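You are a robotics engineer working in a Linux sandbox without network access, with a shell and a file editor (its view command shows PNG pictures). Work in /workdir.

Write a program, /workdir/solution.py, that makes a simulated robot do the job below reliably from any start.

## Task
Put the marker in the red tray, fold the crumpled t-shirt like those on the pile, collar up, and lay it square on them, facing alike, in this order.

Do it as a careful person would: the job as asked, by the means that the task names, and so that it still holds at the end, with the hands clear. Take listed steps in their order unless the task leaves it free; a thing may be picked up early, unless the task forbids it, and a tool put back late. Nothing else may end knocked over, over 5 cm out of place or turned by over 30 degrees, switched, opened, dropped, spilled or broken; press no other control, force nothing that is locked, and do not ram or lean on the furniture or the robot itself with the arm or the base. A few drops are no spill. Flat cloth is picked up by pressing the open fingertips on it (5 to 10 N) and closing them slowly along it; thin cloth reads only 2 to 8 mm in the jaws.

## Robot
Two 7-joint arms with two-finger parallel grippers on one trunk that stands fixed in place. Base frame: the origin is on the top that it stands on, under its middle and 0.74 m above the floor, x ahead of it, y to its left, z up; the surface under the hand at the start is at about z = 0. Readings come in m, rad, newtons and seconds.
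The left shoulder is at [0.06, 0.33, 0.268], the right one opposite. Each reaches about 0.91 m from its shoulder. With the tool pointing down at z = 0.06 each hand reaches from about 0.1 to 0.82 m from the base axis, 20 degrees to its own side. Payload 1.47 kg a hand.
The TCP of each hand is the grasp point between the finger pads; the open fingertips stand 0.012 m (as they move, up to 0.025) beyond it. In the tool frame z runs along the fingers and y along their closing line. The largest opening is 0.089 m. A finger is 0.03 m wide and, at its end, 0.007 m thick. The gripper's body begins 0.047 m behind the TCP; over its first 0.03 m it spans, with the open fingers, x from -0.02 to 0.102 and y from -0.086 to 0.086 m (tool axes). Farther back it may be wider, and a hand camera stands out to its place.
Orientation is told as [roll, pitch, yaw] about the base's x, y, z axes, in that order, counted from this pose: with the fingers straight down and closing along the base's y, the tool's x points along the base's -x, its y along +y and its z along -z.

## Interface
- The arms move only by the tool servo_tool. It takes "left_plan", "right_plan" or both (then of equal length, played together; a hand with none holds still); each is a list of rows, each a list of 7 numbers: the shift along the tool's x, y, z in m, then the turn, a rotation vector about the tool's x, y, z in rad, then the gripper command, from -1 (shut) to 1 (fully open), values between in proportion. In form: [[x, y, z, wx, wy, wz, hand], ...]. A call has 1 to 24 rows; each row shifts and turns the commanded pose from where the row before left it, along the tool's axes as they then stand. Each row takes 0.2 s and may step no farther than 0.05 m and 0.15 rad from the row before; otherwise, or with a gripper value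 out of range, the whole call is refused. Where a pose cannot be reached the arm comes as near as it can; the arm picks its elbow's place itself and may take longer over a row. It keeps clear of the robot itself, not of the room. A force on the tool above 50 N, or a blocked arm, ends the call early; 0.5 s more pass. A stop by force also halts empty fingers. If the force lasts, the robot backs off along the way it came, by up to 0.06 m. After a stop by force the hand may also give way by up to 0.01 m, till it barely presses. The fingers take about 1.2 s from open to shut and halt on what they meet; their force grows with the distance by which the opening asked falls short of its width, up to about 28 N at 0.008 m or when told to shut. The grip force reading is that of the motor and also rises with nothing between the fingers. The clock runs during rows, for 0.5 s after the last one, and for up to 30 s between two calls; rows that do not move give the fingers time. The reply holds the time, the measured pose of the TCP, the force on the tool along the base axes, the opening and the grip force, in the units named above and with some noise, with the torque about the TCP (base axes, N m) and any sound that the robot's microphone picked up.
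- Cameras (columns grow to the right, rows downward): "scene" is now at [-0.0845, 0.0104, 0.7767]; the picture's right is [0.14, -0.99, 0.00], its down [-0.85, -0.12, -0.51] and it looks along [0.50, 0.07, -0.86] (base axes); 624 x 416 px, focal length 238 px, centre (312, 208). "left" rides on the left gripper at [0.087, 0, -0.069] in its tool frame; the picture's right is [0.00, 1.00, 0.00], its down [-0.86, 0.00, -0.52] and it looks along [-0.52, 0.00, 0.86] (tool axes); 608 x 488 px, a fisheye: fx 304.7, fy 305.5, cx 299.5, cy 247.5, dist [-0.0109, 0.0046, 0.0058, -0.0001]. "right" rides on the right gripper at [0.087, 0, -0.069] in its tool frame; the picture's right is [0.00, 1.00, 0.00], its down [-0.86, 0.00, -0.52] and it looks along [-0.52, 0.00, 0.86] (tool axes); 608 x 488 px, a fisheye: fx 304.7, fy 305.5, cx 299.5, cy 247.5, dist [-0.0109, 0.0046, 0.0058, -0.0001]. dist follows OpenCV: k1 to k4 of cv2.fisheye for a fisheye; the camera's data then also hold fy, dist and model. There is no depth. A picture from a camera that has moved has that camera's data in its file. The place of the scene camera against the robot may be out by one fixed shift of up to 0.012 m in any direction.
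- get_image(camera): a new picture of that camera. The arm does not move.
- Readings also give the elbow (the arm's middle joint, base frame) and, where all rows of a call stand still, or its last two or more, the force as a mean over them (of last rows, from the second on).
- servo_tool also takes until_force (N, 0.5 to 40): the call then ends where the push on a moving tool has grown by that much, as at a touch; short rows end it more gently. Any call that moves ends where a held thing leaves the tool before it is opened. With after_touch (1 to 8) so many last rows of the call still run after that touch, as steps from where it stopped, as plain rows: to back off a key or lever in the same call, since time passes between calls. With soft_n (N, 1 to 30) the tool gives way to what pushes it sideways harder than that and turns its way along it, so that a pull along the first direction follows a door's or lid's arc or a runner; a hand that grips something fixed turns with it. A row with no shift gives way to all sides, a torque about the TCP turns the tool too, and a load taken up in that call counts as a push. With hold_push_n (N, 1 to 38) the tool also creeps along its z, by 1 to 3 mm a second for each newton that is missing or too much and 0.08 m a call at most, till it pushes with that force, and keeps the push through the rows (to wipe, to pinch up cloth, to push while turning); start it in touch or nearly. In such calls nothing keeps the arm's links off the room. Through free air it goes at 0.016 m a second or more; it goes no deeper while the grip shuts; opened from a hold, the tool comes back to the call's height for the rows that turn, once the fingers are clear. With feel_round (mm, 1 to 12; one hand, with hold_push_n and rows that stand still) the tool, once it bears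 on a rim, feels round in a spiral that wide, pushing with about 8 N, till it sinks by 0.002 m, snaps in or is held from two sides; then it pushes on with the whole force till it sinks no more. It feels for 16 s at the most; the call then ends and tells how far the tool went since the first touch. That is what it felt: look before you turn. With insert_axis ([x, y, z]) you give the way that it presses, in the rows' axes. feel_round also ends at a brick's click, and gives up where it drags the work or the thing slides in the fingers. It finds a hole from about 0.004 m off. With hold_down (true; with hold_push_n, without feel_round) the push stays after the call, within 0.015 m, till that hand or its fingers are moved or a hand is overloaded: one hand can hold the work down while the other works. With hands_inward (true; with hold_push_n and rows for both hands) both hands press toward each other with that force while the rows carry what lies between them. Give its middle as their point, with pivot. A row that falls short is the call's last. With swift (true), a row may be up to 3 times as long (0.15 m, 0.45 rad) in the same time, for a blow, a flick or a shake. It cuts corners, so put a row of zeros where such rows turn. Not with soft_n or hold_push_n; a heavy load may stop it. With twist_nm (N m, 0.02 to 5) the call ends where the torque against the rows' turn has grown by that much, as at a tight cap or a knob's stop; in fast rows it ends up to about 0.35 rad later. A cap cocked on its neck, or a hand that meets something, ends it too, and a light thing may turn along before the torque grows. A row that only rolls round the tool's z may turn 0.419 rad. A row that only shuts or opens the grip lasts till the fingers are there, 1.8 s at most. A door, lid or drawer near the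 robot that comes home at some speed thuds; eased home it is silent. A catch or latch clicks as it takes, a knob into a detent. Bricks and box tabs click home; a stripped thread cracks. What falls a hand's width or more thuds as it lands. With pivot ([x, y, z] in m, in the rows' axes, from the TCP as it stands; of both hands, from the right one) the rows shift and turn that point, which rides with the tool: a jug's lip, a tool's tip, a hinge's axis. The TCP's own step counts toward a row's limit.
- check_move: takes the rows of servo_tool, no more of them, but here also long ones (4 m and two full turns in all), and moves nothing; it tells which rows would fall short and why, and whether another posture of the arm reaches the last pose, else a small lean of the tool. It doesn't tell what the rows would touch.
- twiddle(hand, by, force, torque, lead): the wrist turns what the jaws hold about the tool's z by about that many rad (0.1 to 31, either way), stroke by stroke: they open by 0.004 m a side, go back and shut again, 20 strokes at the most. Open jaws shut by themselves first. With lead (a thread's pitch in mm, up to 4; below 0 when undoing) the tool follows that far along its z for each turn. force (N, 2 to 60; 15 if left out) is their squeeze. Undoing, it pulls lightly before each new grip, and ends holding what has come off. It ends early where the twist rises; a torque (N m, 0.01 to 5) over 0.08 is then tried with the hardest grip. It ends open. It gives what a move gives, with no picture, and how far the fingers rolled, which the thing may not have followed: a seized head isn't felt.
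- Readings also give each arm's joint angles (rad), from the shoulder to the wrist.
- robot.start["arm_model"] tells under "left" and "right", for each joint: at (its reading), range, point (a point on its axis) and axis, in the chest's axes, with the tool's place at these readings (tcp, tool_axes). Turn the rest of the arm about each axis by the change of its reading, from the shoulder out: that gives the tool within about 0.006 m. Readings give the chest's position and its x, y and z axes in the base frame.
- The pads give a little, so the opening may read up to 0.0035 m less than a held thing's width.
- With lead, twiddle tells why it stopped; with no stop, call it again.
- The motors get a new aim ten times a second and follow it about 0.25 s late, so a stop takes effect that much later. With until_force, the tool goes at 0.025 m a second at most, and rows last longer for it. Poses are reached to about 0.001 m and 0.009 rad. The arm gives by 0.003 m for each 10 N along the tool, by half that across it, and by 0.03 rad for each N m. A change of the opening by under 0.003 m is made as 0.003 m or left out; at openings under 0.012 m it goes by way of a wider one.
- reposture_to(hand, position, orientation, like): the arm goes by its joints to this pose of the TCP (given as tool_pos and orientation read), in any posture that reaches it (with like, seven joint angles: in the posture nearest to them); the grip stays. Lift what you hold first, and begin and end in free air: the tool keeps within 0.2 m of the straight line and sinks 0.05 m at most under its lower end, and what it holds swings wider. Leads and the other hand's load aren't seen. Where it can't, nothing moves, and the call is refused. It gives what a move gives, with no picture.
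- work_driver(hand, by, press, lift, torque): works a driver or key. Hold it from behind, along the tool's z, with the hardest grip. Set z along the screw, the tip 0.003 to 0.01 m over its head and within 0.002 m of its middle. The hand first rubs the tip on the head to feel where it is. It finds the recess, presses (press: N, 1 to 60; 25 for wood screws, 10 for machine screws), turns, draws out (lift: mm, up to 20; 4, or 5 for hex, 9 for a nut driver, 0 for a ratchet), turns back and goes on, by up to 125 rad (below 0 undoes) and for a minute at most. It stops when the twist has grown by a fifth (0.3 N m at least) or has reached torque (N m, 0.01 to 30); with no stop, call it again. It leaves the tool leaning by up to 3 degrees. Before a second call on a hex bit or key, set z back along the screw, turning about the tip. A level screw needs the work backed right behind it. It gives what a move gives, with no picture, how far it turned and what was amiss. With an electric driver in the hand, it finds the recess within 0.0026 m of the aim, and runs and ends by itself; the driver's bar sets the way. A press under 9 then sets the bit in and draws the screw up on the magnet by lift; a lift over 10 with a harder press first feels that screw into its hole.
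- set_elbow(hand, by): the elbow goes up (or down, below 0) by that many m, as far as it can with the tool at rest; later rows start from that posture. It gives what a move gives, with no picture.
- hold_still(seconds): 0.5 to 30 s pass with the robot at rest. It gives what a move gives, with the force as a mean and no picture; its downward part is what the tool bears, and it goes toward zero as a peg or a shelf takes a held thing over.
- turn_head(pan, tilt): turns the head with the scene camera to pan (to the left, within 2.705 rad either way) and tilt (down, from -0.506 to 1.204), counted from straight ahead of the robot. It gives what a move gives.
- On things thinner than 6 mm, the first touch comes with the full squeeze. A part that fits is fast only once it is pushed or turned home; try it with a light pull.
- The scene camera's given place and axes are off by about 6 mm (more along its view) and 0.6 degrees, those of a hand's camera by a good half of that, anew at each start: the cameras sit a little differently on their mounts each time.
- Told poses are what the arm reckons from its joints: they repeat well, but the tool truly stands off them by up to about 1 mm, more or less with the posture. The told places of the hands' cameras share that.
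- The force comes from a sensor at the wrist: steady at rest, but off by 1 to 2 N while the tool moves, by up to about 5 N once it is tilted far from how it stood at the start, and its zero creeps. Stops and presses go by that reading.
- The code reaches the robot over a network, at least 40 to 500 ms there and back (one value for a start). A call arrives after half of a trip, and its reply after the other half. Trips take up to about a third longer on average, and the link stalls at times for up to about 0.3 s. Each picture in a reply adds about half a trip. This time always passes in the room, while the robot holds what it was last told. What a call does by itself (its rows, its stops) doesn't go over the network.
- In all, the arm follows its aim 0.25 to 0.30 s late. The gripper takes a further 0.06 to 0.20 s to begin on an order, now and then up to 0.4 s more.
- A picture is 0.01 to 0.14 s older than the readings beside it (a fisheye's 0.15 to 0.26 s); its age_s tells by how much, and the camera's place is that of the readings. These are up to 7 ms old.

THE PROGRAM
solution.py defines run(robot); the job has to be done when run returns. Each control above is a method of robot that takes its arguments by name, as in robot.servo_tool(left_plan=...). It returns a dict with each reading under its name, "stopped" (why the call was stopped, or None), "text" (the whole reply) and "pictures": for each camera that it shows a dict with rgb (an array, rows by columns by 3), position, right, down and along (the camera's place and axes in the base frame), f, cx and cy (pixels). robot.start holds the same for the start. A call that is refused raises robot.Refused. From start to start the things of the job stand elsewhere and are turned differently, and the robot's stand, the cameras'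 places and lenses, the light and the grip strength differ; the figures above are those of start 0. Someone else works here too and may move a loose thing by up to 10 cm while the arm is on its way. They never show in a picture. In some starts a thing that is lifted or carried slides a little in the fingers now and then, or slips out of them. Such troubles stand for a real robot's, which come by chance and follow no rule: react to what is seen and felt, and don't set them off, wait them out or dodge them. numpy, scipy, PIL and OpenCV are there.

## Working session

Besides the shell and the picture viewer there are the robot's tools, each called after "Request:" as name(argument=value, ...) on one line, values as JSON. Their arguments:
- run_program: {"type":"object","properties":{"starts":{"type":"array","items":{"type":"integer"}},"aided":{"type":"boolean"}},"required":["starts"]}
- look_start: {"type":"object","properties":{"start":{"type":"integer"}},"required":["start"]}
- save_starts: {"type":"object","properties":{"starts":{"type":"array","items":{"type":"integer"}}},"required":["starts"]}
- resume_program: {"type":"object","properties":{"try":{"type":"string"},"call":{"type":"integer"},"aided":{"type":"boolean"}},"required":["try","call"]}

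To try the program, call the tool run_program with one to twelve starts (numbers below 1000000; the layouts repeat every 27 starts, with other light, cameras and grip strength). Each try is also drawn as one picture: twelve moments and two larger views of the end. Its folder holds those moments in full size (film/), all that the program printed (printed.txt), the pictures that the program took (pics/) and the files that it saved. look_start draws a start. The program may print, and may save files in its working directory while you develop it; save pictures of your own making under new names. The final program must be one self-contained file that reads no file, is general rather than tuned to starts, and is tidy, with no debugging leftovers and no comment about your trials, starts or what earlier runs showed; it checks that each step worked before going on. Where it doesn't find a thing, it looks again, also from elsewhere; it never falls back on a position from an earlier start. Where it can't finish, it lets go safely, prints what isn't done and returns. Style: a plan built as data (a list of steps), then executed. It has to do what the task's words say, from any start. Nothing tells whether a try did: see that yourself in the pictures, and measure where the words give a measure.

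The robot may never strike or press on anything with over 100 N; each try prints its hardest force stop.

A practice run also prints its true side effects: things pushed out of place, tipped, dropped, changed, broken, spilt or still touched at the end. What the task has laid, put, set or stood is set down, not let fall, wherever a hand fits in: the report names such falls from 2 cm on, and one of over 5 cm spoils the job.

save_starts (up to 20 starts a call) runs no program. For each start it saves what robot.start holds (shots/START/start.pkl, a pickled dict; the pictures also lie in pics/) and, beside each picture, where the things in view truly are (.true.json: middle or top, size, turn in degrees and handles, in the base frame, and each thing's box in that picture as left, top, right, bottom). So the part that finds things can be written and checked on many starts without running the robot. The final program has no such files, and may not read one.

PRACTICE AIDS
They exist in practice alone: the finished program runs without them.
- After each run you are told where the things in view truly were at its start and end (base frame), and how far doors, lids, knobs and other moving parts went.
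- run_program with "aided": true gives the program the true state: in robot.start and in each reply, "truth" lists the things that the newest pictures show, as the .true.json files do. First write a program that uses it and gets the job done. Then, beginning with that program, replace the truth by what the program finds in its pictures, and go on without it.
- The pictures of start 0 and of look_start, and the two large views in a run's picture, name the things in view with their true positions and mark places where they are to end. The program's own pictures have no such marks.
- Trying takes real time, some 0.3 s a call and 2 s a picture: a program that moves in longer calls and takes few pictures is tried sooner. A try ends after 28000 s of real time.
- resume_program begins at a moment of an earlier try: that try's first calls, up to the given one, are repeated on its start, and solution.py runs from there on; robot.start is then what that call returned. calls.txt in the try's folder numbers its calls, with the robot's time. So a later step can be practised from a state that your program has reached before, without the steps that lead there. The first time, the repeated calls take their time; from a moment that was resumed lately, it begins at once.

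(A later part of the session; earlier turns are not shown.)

View /workdir/v/a.png

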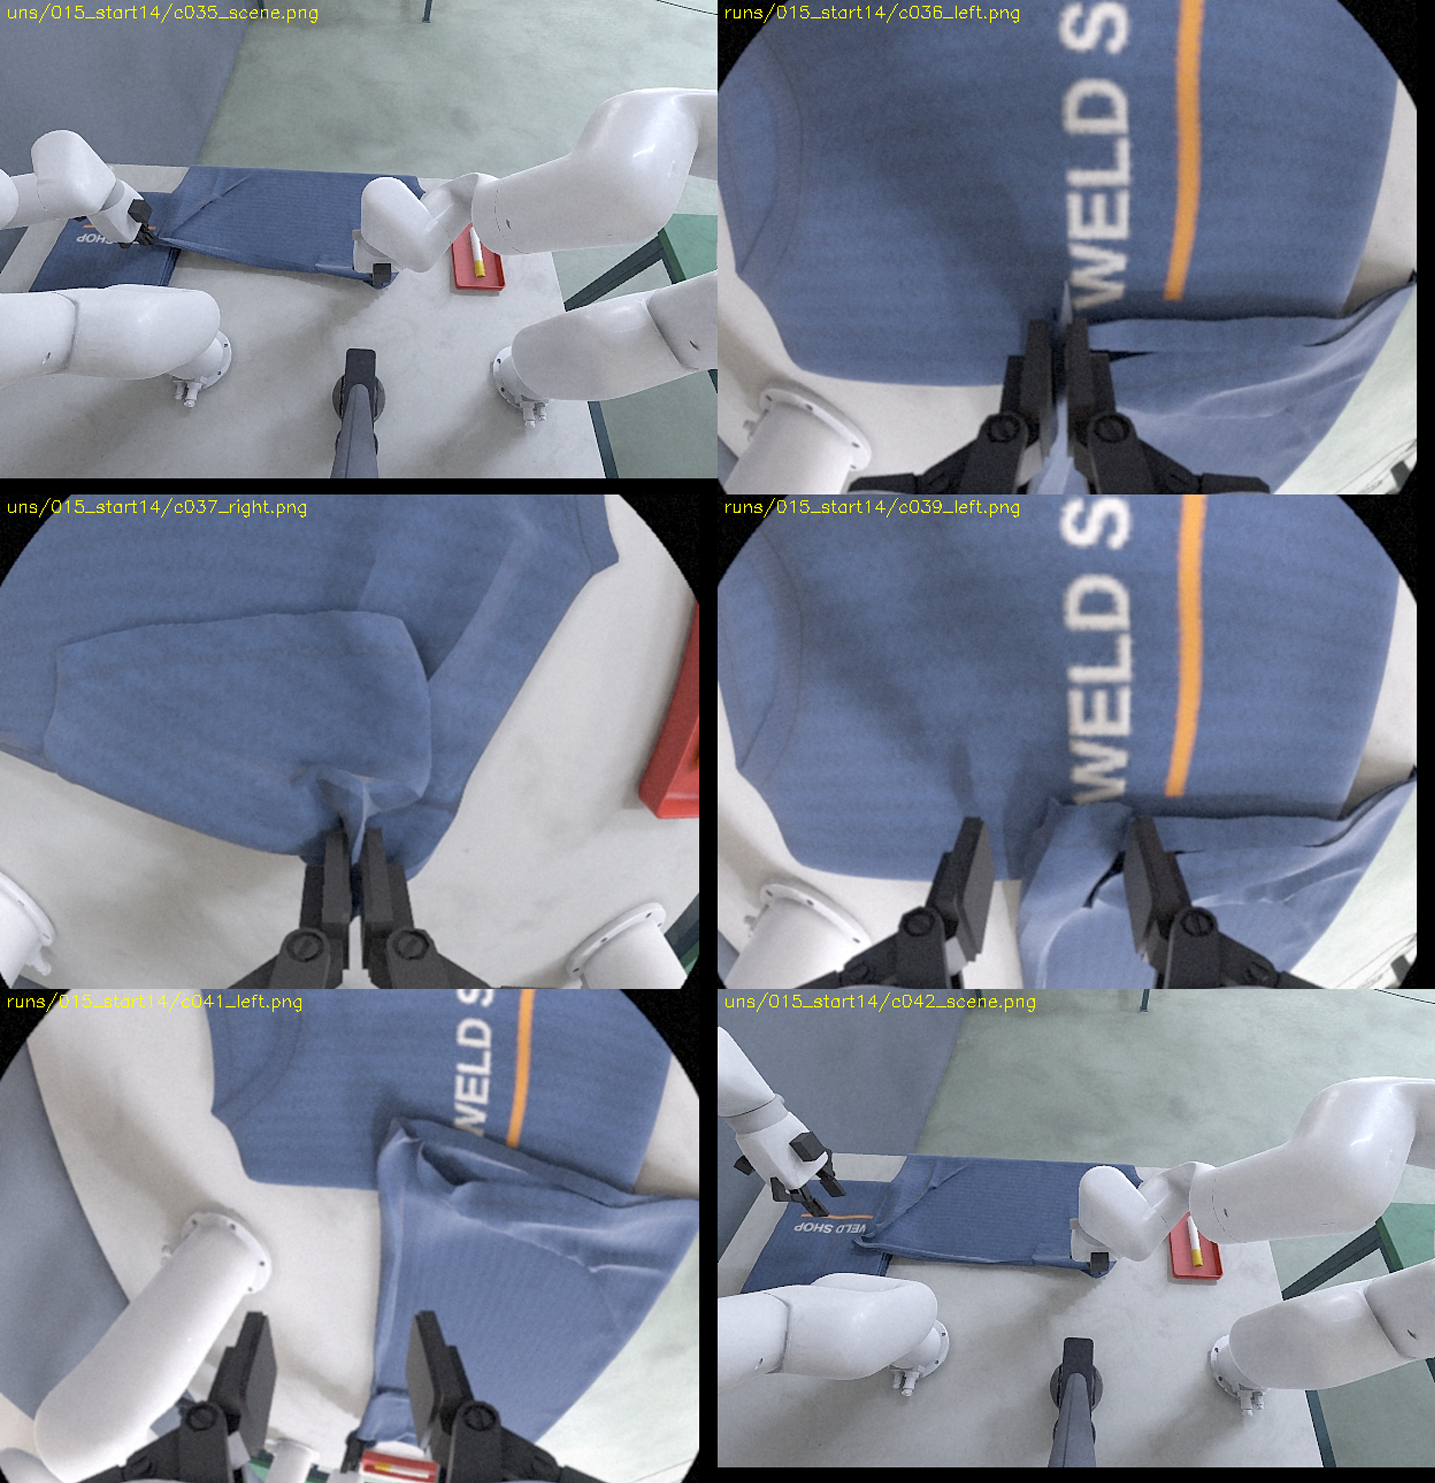

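```bash
cd /workdir && ls && ls src dev tools && wc -l src/*.py && cat src/a_head.py && cat src/c_move.py
```

```text
dev
pics
runs
shots
solution.py
src
start0
tools
v
dev:
e1.py
e2.py
e3.py
e4.py
hook.py
lib.py
v1.py
x1.py
x2.py
x3.py
x4.py

src:
a_head.py
b_see.py
c_move.py
d_job.py

tools:
build.py
canned.py
lg.sh
m.py
mock.py
mont.py
o.py
reach.py
st.py
t2.py
t3.py
tperc.py
vis.py
   29 src/a_head.py
  318 src/b_see.py
  160 src/c_move.py
  381 src/d_job.py
  888 total
"""Put the marker in the tray, fold the t-shirt and lay it on the pile.

Everything is in the robot's base frame; lengths are in metres, headings in degrees.
"""
import math

import cv2
import numpy as np
from scipy import ndimage, optimize
from scipy.spatial.transform import Rotation


class Trouble(Exception):
    """A step did not do what it should."""


def unit(heading):
    return np.array([math.cos(math.radians(heading)), math.sin(math.radians(heading))])


def heading_of(v):
    return math.degrees(math.atan2(v[1], v[0]))


def nearest_turn(angle, to, period=360.0):
    """The angle, give or take whole periods, that is nearest to `to`."""
    return to + (angle - to + period / 2) % period - period / 2




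# ---------------------------------------------------------------- moving

HANDS = ("left", "right")
SHOULDERS = {"left": np.array([0.06, 0.33, 0.268]), "right": np.array([0.06, -0.33, 0.268])}
FINGERS_DOWN = np.diag([-1.0, 1.0, -1.0])
UPPER_ARM, FOREARM, ELBOW_BACK = 0.298, 0.351, 0.24
FINGERTIP = 0.025
WIDE_OPEN = 0.089
ROW_TIME, ROW_TURN, MOST_ROWS = 0.2, 0.135, 24
ELBOW_UP = [0.0, -0.4, 0.0, 1.9, 0.0, 1.5, 0.0]


class At:
    """An aim for one hand's fingertips. What is left out stays as it is.

    The fingers close across `yaw`, and the camera sits opposite to it. `lean` is the (x, y) angle by
    which they point away from straight down; left out, it is the least that the arm needs."""

    def __init__(self, place=None, z=None, yaw=None, grip=None, lean=None):
        self.place, self.z, self.yaw, self.grip, self.lean = place, z, yaw, grip, lean


def needed_lean(hand, tip):
    """The least lean, toward or away from the shoulder, that keeps the wrist within reach and the elbow
    off the wall behind the robot."""
    offset = tip - SHOULDERS[hand]
    distance = np.hypot(*offset[:2])
    for lean in sorted(range(-70, 81), key=abs):
        sin, cos = math.sin(math.radians(lean)), math.cos(math.radians(lean))
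        out, up = distance - 0.272 * sin - 0.076 * cos, offset[2] + 0.272 * cos - 0.076 * sin
        wrist = math.hypot(out, up)
        if 0.17 <= wrist <= 0.615:
            spread = math.acos((UPPER_ARM ** 2 + wrist ** 2 - FOREARM ** 2) / (2 * UPPER_ARM * wrist))
            if math.atan2(out, up) - spread > -ELBOW_BACK:
                return lean * offset[:2] / distance
    return 65 * offset[:2] / distance


def tool_pose(state):
    """TCP and axes for a hand's state: fingertip x, y, z, yaw, lean x, lean y, opening."""
    axes = (Rotation.from_rotvec(np.radians([state[5], -state[4], 0.0]))
            * Rotation.from_euler("z", state[3], degrees=True)).as_matrix() @ FINGERS_DOWN
    return state[:3] - FINGERTIP * axes[:, 2], axes


class Hands:
    """Both arms, moved through aims in the base frame."""

    def __init__(self, robot):
        self.robot, self.reading = robot, robot.start
        self.state = {}
        for hand in HANDS:
            opening = self.opening(hand)
            self.state[hand] = self.measured(hand, 180.0, opening if opening > 0.025 else 0.0)

    def opening(self, hand):
        return self.reading[hand + "_gripper_width"]

    def tip(self, hand):
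        return self.state[hand][:3].copy()

    def measured(self, hand, yaw_near, opening):
        turn = Rotation.from_euler("xyz", self.reading[hand + "_orientation"])
        fingers = turn.apply([0.0, 0.0, -1.0])
        lean = math.degrees(math.acos(np.clip(-fingers[2], -1, 1))) * unit(heading_of(fingers))
        upright = Rotation.from_rotvec(np.radians([-lean[1], lean[0], 0.0])) * turn
        yaw = nearest_turn(heading_of(upright.apply([1.0, 0.0, 0.0])), yaw_near)
        return np.array([*(self.reading[hand + "_tool_pos"] + FINGERTIP * fingers), yaw, *lean, opening])

    def note(self, reply):
        """Take in a reply. A hand that was stopped or fell short goes on from where it is."""
        self.reading = {**self.reading, **reply}
        for hand, state in self.state.items():
            now = self.measured(hand, state[3], state[6])
            astray = np.linalg.norm(now[:3] - state[:3]) > 0.015 or np.abs(now - state)[3:6].max() > 6
            if reply["stopped"] or astray:
                self.state[hand] = now
        return reply["stopped"]

    @staticmethod
    def aimed(hand, state, aim):
        state = state.copy()
        for index, value in ((slice(0, 2), aim.place), (2, aim.z), (3, aim.yaw), (6, aim.grip)):
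            if value is not None:
                state[index] = value
        if aim.lean is not None:
            state[4:6] = aim.lean
        elif aim.place is not None:
            state[4:6] = needed_lean(hand, state[:3])
        return state

    @staticmethod
    def steps(start, end, speed):
        """The states, a row apart, that lead from one state of the hands to another."""
        count = 1
        for hand in end:
            change = end[hand] - start[hand]
            turn = math.radians(math.hypot(change[3], np.linalg.norm(change[4:6])))
            count = max(count, np.linalg.norm(change[:3]) / (speed * ROW_TIME), turn / ROW_TURN)
        count = math.ceil(count - 1e-6)
        return [{hand: start[hand] + (end[hand] - start[hand]) * i / count for hand in end}
                for i in range(1, count + 1)]

    def rows(self, hand, states):
        position, axes = tool_pose(self.state[hand])
        rows = []
        for state in states:
            next_position, next_axes = tool_pose(state[hand])
            turn = Rotation.from_matrix(axes.T @ next_axes).as_rotvec()
            grip = np.clip(2 * state[hand][6] / WIDE_OPEN - 1, -1, 1)
            rows.append([float(v) for v in (*axes.T @ (next_position - position), *turn, grip)])
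            position, axes = next_position, next_axes
        return rows

    def move(self, *waypoints, speed=0.22, until_force=None):
        """Pass through waypoints, each a dict of hand -> At. With `until_force`, tells whether it touched."""
        hands = [hand for hand in HANDS if any(hand in waypoint for waypoint in waypoints)]
        path = [{hand: self.state[hand] for hand in hands}]
        for waypoint in waypoints:
            goal = {hand: self.aimed(hand, path[-1][hand], waypoint.get(hand, At())) for hand in hands}
            path += self.steps(path[-1], goal, speed)
        path = path[1:]
        guard = {"until_force": until_force} if until_force else {}
        for _ in range(12):
            path = self.steps(self.state, path[0], speed) + path[1:]
            count = math.ceil(len(path) / math.ceil(len(path) / MOST_ROWS))
            part, path = path[:count], path[count:]
            plans = {hand + "_plan": self.rows(hand, part) for hand in hands}
            self.state.update(part[-1])
            stopped = self.note(self.robot.servo_tool(**plans, **guard))
            if stopped and not until_force:
                raise Trouble(f"a move was stopped: {stopped}")
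            if stopped or not path:
                return bool(stopped)
        raise Trouble("an arm cannot follow its path")

    def reposture(self, hand, aim):
        """Go by the joints to a posture from which the wrist can turn far either way."""
        state = self.aimed(hand, self.state[hand], aim)
        position, axes = tool_pose(state)
        angles = Rotation.from_matrix(axes @ FINGERS_DOWN).as_euler("xyz")
        reply = self.robot.reposture_to(hand=hand, position=position.tolist(), orientation=angles.tolist(),
                                        like=ELBOW_UP)
        self.state[hand] = state
        self.note(reply)

    def raise_elbow(self, hand):
        self.note(self.robot.set_elbow(hand=hand, by=0.05))

    def touch(self, hand, lowest, force):
        """Lower a hand till it presses with `force`, and give the height of its fingertips there."""
        if not self.move({hand: At(z=lowest)}, speed=0.1, until_force=force):
            raise Trouble(f"the {hand} hand felt nothing beneath it")
        return self.tip(hand)[2]

    def picture(self, camera):
        """A picture taken after the camera has come to rest."""
        return self.robot.get_image(camera=camera)["pictures"][camera]
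```

```bash
cd /workdir && cat src/d_job.py
```

```text
# ---------------------------------------------------------------- the job

PINCH = 0.04
MARKER_GRIP = 0.04
SLEEVE_FROM_TIP = 0.10
CURTAIN_GRIPS = {"left": (0.655, 0.228), "right": (0.105, 0.287)}
FOLD_ALLOWANCE = 0.045
FOLD_FLOORS = {"left": PILE_HEIGHT + 0.02, "right": 0.03}
STRIP_WIDTHS = {"left": 0.262, "right": 0.278}
SWIVEL = 140
TOW_LAG = 0.20
SURVEYS = (
    {"left": At((0.36, 0.57), 0.42, 180, WIDE_OPEN, (6, 0)), "right": At((0.38, -0.04), 0.38, 180, lean=(6, 0))},
    {"left": At((0.42, 0.52), 0.50, 190, WIDE_OPEN, (3, 0)), "right": At((0.45, -0.12), 0.45, 160, lean=(5, 0))},
    {"left": At((0.28, 0.62), 0.50, 170, WIDE_OPEN, (10, 0)), "right": At((0.30, 0.02), 0.50, 200, lean=(15, 0))},
)
OVERVIEW = {"left": At((0.40, 0.44), 0.42, 180, lean=(2, 0)), "right": At((0.38, -0.03), 0.42, 180, lean=(3, 0))}
RIGHT_ASIDE = At((0.38, -0.56), 0.36, 180, lean=(5, 0))


class Job:
    """What is known of the table, and the steps of the job."""

    def __init__(self, robot):
        self.hands = Hands(robot)
        self.edge = self.pile = self.pile_print = self.tray = self.shirt = None

    # ---- looking and handling

    def search(self, name, find, views):
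        """Look from one place after another till `find` gives something for the hands' pictures."""
        for view in views:
            if view:
                self.hands.move(view)
            found = find()
            if found is not None:
                return found
        raise Trouble(f"{name} was not found")

    def pinch(self, spots, top, opening=PINCH):
        """Press the open fingertips on the cloth and close them along it. `spots`: hand -> (place, yaw)."""
        hands = self.hands
        hands.move({hand: At(place, top + 0.07, yaw, opening) for hand, (place, yaw) in spots.items()},
                   {hand: At(place, top) for hand, (place, _) in spots.items()})
        heights = {hand: hands.touch(hand, -0.006, 5.0) for hand in spots}
        hands.move({hand: At(z=heights[hand] - 0.001, grip=opening / 2) for hand in spots},
                   {hand: At(grip=0.0) for hand in spots})
        self.check_hold(*spots)

    def check_hold(self, *hands):
        for hand in hands:
            if self.hands.opening(hand) < 0.0012:
                raise Trouble(f"the {hand} hand holds no cloth")

    def let_go(self, slack=0.035):
        """Open both hands, slacken the cloth between them so that it drops off the fingertips, and rise."""
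        hands = self.hands
        tips = {hand: hands.tip(hand) for hand in HANDS}
        middle = (tips["left"] + tips["right"]) / 2
        nearer = {hand: tip[:2] + slack * unit(heading_of(middle - tip)) for hand, tip in tips.items()}
        forward = (max(0.30 - min(tip[0] for tip in tips.values()), 0.0), 0.0)
        hands.move({hand: At(grip=PINCH + 0.01) for hand in HANDS})
        hands.move({hand: At(nearer[hand], tips[hand][2] + 0.02) for hand in HANDS},
                   {hand: At(nearer[hand], tips[hand][2] + 0.09) for hand in HANDS},
                   {hand: At(tips[hand][:2] + forward, 0.22) for hand in HANDS}, OVERVIEW)

    def silhouette(self, height=0.004):
        return Silhouette([self.hands.picture(hand) for hand in HANDS], self.edge, self.pile, height)

    # ---- getting ready

    def get_ready(self):
        self.hands.reposture("right", RIGHT_ASIDE)
        self.hands.reposture("left", SURVEYS[0]["left"])

    def survey(self):
        def table_and_pile():
            picture = self.hands.picture("left")
            edge = find_table_edge(View(picture))
            pile = edge and find_pile(picture, edge)
            return (edge, *pile) if pile else None

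        left_views = [{"left": view["left"]} for view in SURVEYS]
        self.edge, self.pile, self.pile_print = self.search("the pile", table_and_pile, [None] + left_views[1:])
        self.tray = self.search("the tray", lambda: find_tray(self.hands.picture("right")),
                                [None, {"right": At((0.45, -0.42), 0.45)}, {"right": At((0.28, -0.4), 0.5)}])

    # ---- the marker

    def pick_marker(self):
        hands = self.hands

        def look():
            return find_marker(hands.picture("left"))

        marker = self.search("the marker", look, [None] + [{"left": view["left"]} for view in SURVEYS])
        for _ in range(3):
            yaw = nearest_turn(marker.heading, 135, 180)
            hands.move({"left": At(marker.middle, 0.10, yaw, MARKER_GRIP + 0.03)})
            expected, marker = marker, self.search("the marker", look, [None, {"left": At(z=0.3)}])
            if np.linalg.norm(marker.middle - expected.middle) < 0.025:
                break
        yaw = nearest_turn(marker.heading, yaw, 180)
        hands.move({"left": At(marker.middle, 0.06, yaw, MARKER_GRIP)}, {"left": At(z=0.028)})
        height = hands.touch("left", -0.006, 3.0)
        if height > 0.01:
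            raise Trouble("the fingers landed on something beside the marker")
        hands.move({"left": At(z=height + 0.002)}, {"left": At(grip=0.0)})
        hands.move({"left": At(z=0.08)})
        if not 0.012 < hands.opening("left") < 0.026:
            raise Trouble("the marker is not in the fingers")

    def put_marker(self):
        hands = self.hands
        yaw = nearest_turn(self.tray.heading, 160, 180)
        hands.move({"left": At((self.edge - 0.18, 0.25), 0.085)},
                   {"left": At(self.tray.middle + (0.0, 0.13), 0.085, yaw)})
        self.tray = self.search("the tray", lambda: find_tray(hands.picture("right")) or
                                find_tray(hands.picture("left")), [None, {"left": At(z=0.25)}])
        yaw = nearest_turn(self.tray.heading, yaw, 180)
        hands.move({"left": At(self.tray.middle, 0.07, yaw)}, {"left": At(z=0.025)})
        hands.touch("left", -0.006, 2.5)
        hands.move({"left": At(grip=MARKER_GRIP)})
        hands.move({"left": At(z=0.14)})

    def check_marker(self):
        picture = self.hands.picture("left")
        marker = find_marker(picture)
        self.tray = find_tray(picture) or self.tray
        if marker is None or not self.tray.covers([marker.at(0.05, 0), marker.at(-0.05, 0)]).all():
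            raise Trouble("the marker is not in the tray")

    # ---- spreading the shirt, with the near side folded in

    def take_sleeve(self):
        hands = self.hands
        hands.move({"left": At((0.48, 0.3), 0.25, 160, PINCH)})
        views = [{"right": view["right"]} for view in SURVEYS]
        self.heap, self.heap_print = self.search(
            "the shirt", lambda: find_heap(hands.picture("right"), self.edge, self.pile), views)
        spot, edge_heading, self.outward = sleeve_grip(self.heap, self.heap_print, SLEEVE_FROM_TIP)
        self.pinch({"right": (spot, nearest_turn(edge_heading - 10, 180, 180))}, 0.03)

    def take_hem(self):
        hands, mark = self.hands, self.heap_print
        sleeve, out = hands.tip("right")[:2], unit(self.outward)
        hands.move({"right": At(sleeve - 0.01 * mark.along, 0.09)},
                   {"right": At(sleeve - 0.13 * mark.along + 0.02 * out, 0.13),
                    "left": At(sleeve + 0.24 * mark.along - 0.07 * out, 0.2, 150)})
        self.check_hold("right")
        cloth = View(hands.picture("left"), 0.008).cloth(self.edge)
        cloth &= morph(self.heap, cv2.MORPH_DILATE, 0.09) & (mark.local(GRID)[..., 0] > -0.06)
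        if not cloth.any():
            raise Trouble("no hem lies under the sleeve")
        spot, heading = corner_grip(cloth, out + 0.4 * mark.along, 0.025)
        print("hem spot", spot, heading)
        self.pinch({"left": (spot, nearest_turn(self.outward + 215, 180))}, 0.03)

    def spread(self):
        """Hang the shirt out beyond the table's edge and draw it back over the edge, which smooths it."""
        hands = self.hands
        tray_side = max(self.tray.at(a * self.tray.length / 2, b * self.tray.width / 2)[1]
                        for a in (-1, 1) for b in (-1, 1))
        right = tray_side + 0.15
        span = 0.555
        out = self.edge + 0.12
        hands.move({"left": At(hands.tip("left")[:2] + (0.04, 0.06), 0.18), "right": At((0.32, right - 0.14), 0.28)},
                   {"left": At((0.52, right + span - 0.11), 0.53, 270), "right": At((0.52, right - 0.11), 0.53, 120)})
        self.check_hold("left", "right")
        hands.move({"left": At((out + 0.03, right + span - 0.06), 0.53), "right": At((out + 0.03, right - 0.06), 0.53, 105)},
                   {"left": At((out, right + span - 0.015), 0.40), "right": At((out, right - 0.015), 0.40)})
        tension = (hands.reading["right_contact_force"][1] - hands.reading["left_contact_force"][1]) / 2
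        span += np.clip((1.6 - tension) / 90, -0.025, 0.015)
        print("tension", tension, span)
        for hand in HANDS:
            hands.raise_elbow(hand)
        hands.picture("scene")
        left = right + span
        hands.move({"left": At((self.edge + 0.06, left), 0.075), "right": At((self.edge + 0.06, right), 0.055)},
                   {"left": At((0.38, left), 0.075), "right": At((0.30, right + 0.005), 0.055, 95)})
        hands.move({"left": At((0.225, left), 0.165), "right": At((0.17, right + 0.003), 0.19, 85)})
        self.check_hold("left", "right")
        self.shirt = Box((0.28, right - 0.11), 86)

    def draw_in(self):
        """Pull the shirt on till its near fold will lie just clear of the arm's base."""
        hands = self.hands
        wanted = np.poly1d(np.polyfit([-0.14, 0.33], [0.248, 0.295], 1))
        for _ in range(3):
            seen = Silhouette([hands.picture("right")], self.edge, self.pile)
            shirt, match = seen.fit(along_polyline(CUT * [1, -1]), self.shirt)
            print("near side", shirt.middle, shirt.heading, match)
            if match < 0.6:
                raise Trouble("the shirt's shoulder does not lie flat")
            self.shirt = shirt
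            ends = {hand: shirt.at(CURTAIN_GRIPS[hand][0], 0) for hand in HANDS}
            pulls = {hand: np.clip(end[0] - wanted(end[1]), 0, 0.05) for hand, end in ends.items()}
            print("pulls", pulls)
            if max(pulls.values()) < 0.012:
                break
            hands.move({hand: At(hands.tip(hand)[:2] - (0.6 * pull, 0), hands.tip(hand)[2] + 0.35 * pull)
                        for hand, pull in pulls.items()})

    def flap_path(self, side, stations, grips, folds, arc):
        """Waypoints that carry a side's flap over its fold line; `arc` holds shares of the way and of the height."""
        waypoints = []
        for share, lift in arc:
            waypoint = {}
            for hand in HANDS:
                end = 2 * folds[hand] - grips[hand] + FOLD_ALLOWANCE
                place = self.shirt.at(stations[hand], side * (grips[hand] + share * (end - grips[hand])))
                height = FOLD_FLOORS[hand] * min(1, 0.5 + share) + lift * (grips[hand] - folds[hand])
                waypoint[hand] = At(place, height)
            waypoints.append(waypoint)
        return waypoints

    def fold_near_side(self):
        hands = self.hands
        stations = {hand: self.shirt.local(hands.tip(hand)[:2])[0] for hand in HANDS}
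        grips = {hand: CURTAIN_GRIPS[hand][1] for hand in HANDS}
        folds = {hand: STRIP_WIDTHS[hand] / 2 for hand in HANDS}
        hands.move(*self.flap_path(1, stations, grips, folds, ((0.63, 0.65), (0.85, 0.38), (1.0, 0.0))), speed=0.12)
        self.check_hold("left", "right")
        hands.picture("scene")
        self.let_go()

    # ---- the far side

    def fold_far_side(self):
        hands = self.hands
        seen = self.silhouette()
        shirt, match = seen.fit(along_polyline(CUT * [1, -1]), self.shirt, 0.04, 6)
        stations = np.arange(0.06, 0.62, 0.015)
        near = straight_line(stations, seen.border(shirt, stations, 1))
        seam = straight_line(stations, np.where(stations > 0.3, seen.border(shirt, stations, -1), np.nan))
        print("far side", shirt.middle, shirt.heading, match, near and near([0.1, 0.65]), seam and seam([0.3, 0.65]))
        if match < 0.7 or near is None:
            raise Trouble("the shirt does not lie flat")
        self.shirt = shirt
        stations = {"left": SHIRT_LENGTH - 0.04, "right": 0.145}
        folds = {hand: STRIP_WIDTHS[hand] - near(stations[hand]) for hand in HANDS}
        wanted = {"left": (seam(stations["left"]) if seam else CUT[-1, 1]) - 0.018, "right": 0.335}
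        room = {hand: (self.edge - 0.028 - shirt.at(stations[hand], 0)[0]) / -shirt.across[0] for hand in HANDS}
        grips = {hand: min(wanted[hand], room[hand]) for hand in HANDS}
        yaws = {"left": shirt.heading + 180, "right": shirt.heading}

        def pinch_at(out):
            self.pinch({hand: (shirt.at(stations[hand], -out[hand]), yaws[hand]) for hand in HANDS}, 0.045)

        pinch_at(grips)
        arc = ((0.12, 0.36), (0.4, 0.64), (0.7, 0.48), (1.0, 0.0))
        if grips["left"] < wanted["left"] - 0.02 or grips["right"] < 0.263:
            hauls = {"left": wanted["left"] - grips["left"], "right": 0.31 - grips["right"]}
            print("haul", hauls)
            hands.move(*[{hand: At(shirt.at(stations[hand], share * (hauls[hand] + 0.02) - grips[hand]),
                                   FOLD_FLOORS[hand] + lift) for hand in HANDS}
                         for share, lift in ((0.1, 0.01), (0.6, 0.025), (1.0, 0.0))], speed=0.12)
            self.let_go()
            self.silhouette()
            pinch_at(grips)
            grips = {hand: grips[hand] + hauls[hand] for hand in HANDS}
            arc = ((0.1, 0.5), (0.4, 0.7), (0.7, 0.48), (1.0, 0.0))
        hands.move(*self.flap_path(-1, stations, grips, folds, arc), speed=0.14)
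        self.check_hold("left", "right")
        self.let_go()

    # ---- in half

    def lift_shoulders(self):
        hands = self.hands
        seen = self.silhouette(0.008)
        stations = np.arange(0.06, 0.62, 0.015)
        near = straight_line(stations, seen.border(self.shirt, stations, 1))
        far = straight_line(stations, seen.border(self.shirt, stations, -1))
        if near is None or far is None:
            raise Trouble("the folded sides are not seen")
        axis = (near - far) / 2
        strip = Box(self.shirt.at(0, axis(0)), self.shirt.heading + math.degrees(math.atan(axis(1) - axis(0))))
        half = (near(0.06) + far(0.06)) / 2 - 0.028
        spots = {}
        for hand, side in (("left", -1), ("right", 1)):
            start = Box(strip.at(0.15, side * half), strip.heading + 90)
            spots[hand] = start.at(0, seen.border(start, [0], 1)[0] - 0.022)
        print("strip", strip.middle, strip.heading, (near + far)([0.06, 0.65]), spots)
        self.pinch({hand: (spots[hand], strip.heading + 90) for hand in HANDS}, 0.035)
        middle = (spots["left"] + spots["right"]) / 2
        self.span = np.linalg.norm(spots["left"] - spots["right"]) - 0.002
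        self.skew = heading_of(spots["right"] - spots["left"]) - strip.heading - 90
        out = min(0.61, self.edge + 0.11)
        hands.move(self.shoulders(middle + (0.03, 0.015), 0.07, strip.heading + 3),
                   self.shoulders((0.42, middle[1]), 0.22, 110), self.shoulders((out, middle[1] + 0.01), 0.30, SWIVEL),
                   speed=0.18)
        self.check_hold("left", "right")

    def shoulders(self, place, z, heading):
        frame = Box(place, heading + nearest_turn(self.skew, 0))
        return {"left": At(frame.at(0, -self.span / 2), z, heading + 90),
                "right": At(frame.at(0, self.span / 2), z, heading + 90)}

    def fold_in_half(self):
        hands = self.hands
        hands.picture("scene")
        seen = self.silhouette(0.008)
        held = (hands.tip("left")[:2] + hands.tip("right")[:2]) / 2
        lying = blobs(morph(seen.cloth & (np.linalg.norm(GRID - held, axis=-1) > 0.25), cv2.MORPH_OPEN, 0.02), 0.02)
        if not lying:
            raise Trouble("the lower half is not seen")
        rough = Box(GRID[lying[0]].mean(axis=0), heading_of(GRID[lying[0]].mean(axis=0) - held))
        guess = Box(rough.at(np.percentile(rough.local(GRID[lying[0]])[:, 0], 97), 0), rough.heading)
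        hem, match = seen.fit(along_polyline(np.array([(-0.22, 0.135), (0, 0.13), (0, -0.13), (-0.22, -0.135)])),
                              guess, 0.05, 20)
        print("hem", hem.middle, hem.heading, match)
        hands.move(*[self.shoulders(hem.at(back, 0), z, hem.heading)
                     for back, z in ((-0.25, 0.29), (-0.10, 0.19), (0.0, 0.09), (0.035, 0.03))], speed=0.16)
        self.check_hold("left", "right")
        self.let_go(0.012)
        self.packet = Box(hem.at(-0.11, 0), hem.heading - 180)

    # ---- onto the pile

    def measure_packet(self):
        seen = self.silhouette(0.012)
        rough = self.packet
        stations = np.arange(-0.12, 0.15, 0.01)
        left, right = (straight_line(stations, seen.border(rough, stations, side)) for side in (1, -1))
        if left is None or right is None:
            raise Trouble("the folded shirt's sides are not seen")
        axis = (left - right) / 2
        frame = Box(rough.at(0, axis(0)), rough.heading + math.degrees(math.atan(axis(1) - axis(0))))
        stations = np.arange(-0.11, 0.111, 0.01)
        fold, collar = (seen.border(Box(frame.middle, frame.heading - 90), stations, side) for side in (1, -1))
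        collar = np.nanpercentile(collar, 90)
        fold = np.nanmedian(fold) if np.isfinite(fold).any() else self.pile.length - collar
        self.packet = Box(frame.at((fold - collar) / 2, 0), frame.heading, fold + collar, left(0) + right(0))
        print("packet", self.packet.middle, self.packet.heading, self.packet.length, self.packet.width)

    def tow_to_pile(self):
        hands, packet, pile = self.hands, self.packet, self.pile
        hold = np.array([0.11 - packet.length / 2, packet.width / 2 - 0.02])
        goal = Box(pile.at((pile.length - packet.length) / 2 - 0.008, 0), pile.heading)
        hands.move({"right": At((0.46, -0.02), 0.45)})
        self.pinch({"left": (packet.at(*hold), packet.heading + 180)}, 0.05, 0.06)
        path = tow_path(packet, goal, hold)
        print("tow", [(np.round(a, 3).tolist(), round(b, 1)) for a, b in path])
        heights = np.interp(np.linspace(0, 1, len(path)), [0, 0.3, 0.6, 0.85, 1], [0.04, 0.10, 0.095, 0.07, 0.055])
        aims = [{"left": At(place, z, heading + 180)} for (place, heading), z in zip(path, heights)]
        for part in (aims[:6], aims[6:-2], aims[-2:]):
            hands.move(*part, speed=0.125)
            hands.picture("right")
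        hands.move({"left": At(grip=0.06)})
        hands.move({"left": At(z=0.15)}, {"left": At(pile.middle + (0.08, 0), 0.38, 180, lean=(4, 0))})
        hands.picture("left")


def tow_path(packet, goal, hold, count=12):
    """Places of a held point, each with the heading that the packet then has, that trail it to its goal.

    A sheet that is towed swings in behind the hand, so the path bends just enough to turn it as needed."""
    start, end, lead = packet.at(*hold), goal.at(*hold), heading_of(hold)
    share = np.linspace(0, 1, 8 * count + 1)[:, None]
    chord = Box(start, heading_of(end - start))

    def trail(bend):
        via = chord.at(0.6 * np.linalg.norm(end - start), bend)
        places = (1 - share) ** 2 * start + 2 * share * (1 - share) * via + share ** 2 * end
        headings = [packet.heading]
        for step in np.diff(places, axis=0):
            pull = math.sin(math.radians(heading_of(step) - headings[-1] - lead))
            headings.append(headings[-1] + math.degrees(pull * np.linalg.norm(step) / TOW_LAG))
        return list(zip(places, headings))[8::8]

    return min((trail(bend) for bend in np.arange(-0.3, 0.2, 0.005)), key=lambda path: abs(path[-1][1] - goal.heading))


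PLAN = [
    Job.get_ready, Job.survey, Job.pick_marker, Job.put_marker, Job.check_marker, Job.take_sleeve, Job.take_hem,
    Job.spread, Job.draw_in, Job.fold_near_side, Job.fold_far_side, Job.lift_shoulders, Job.fold_in_half,
    Job.measure_packet, Job.tow_to_pile,
]
```

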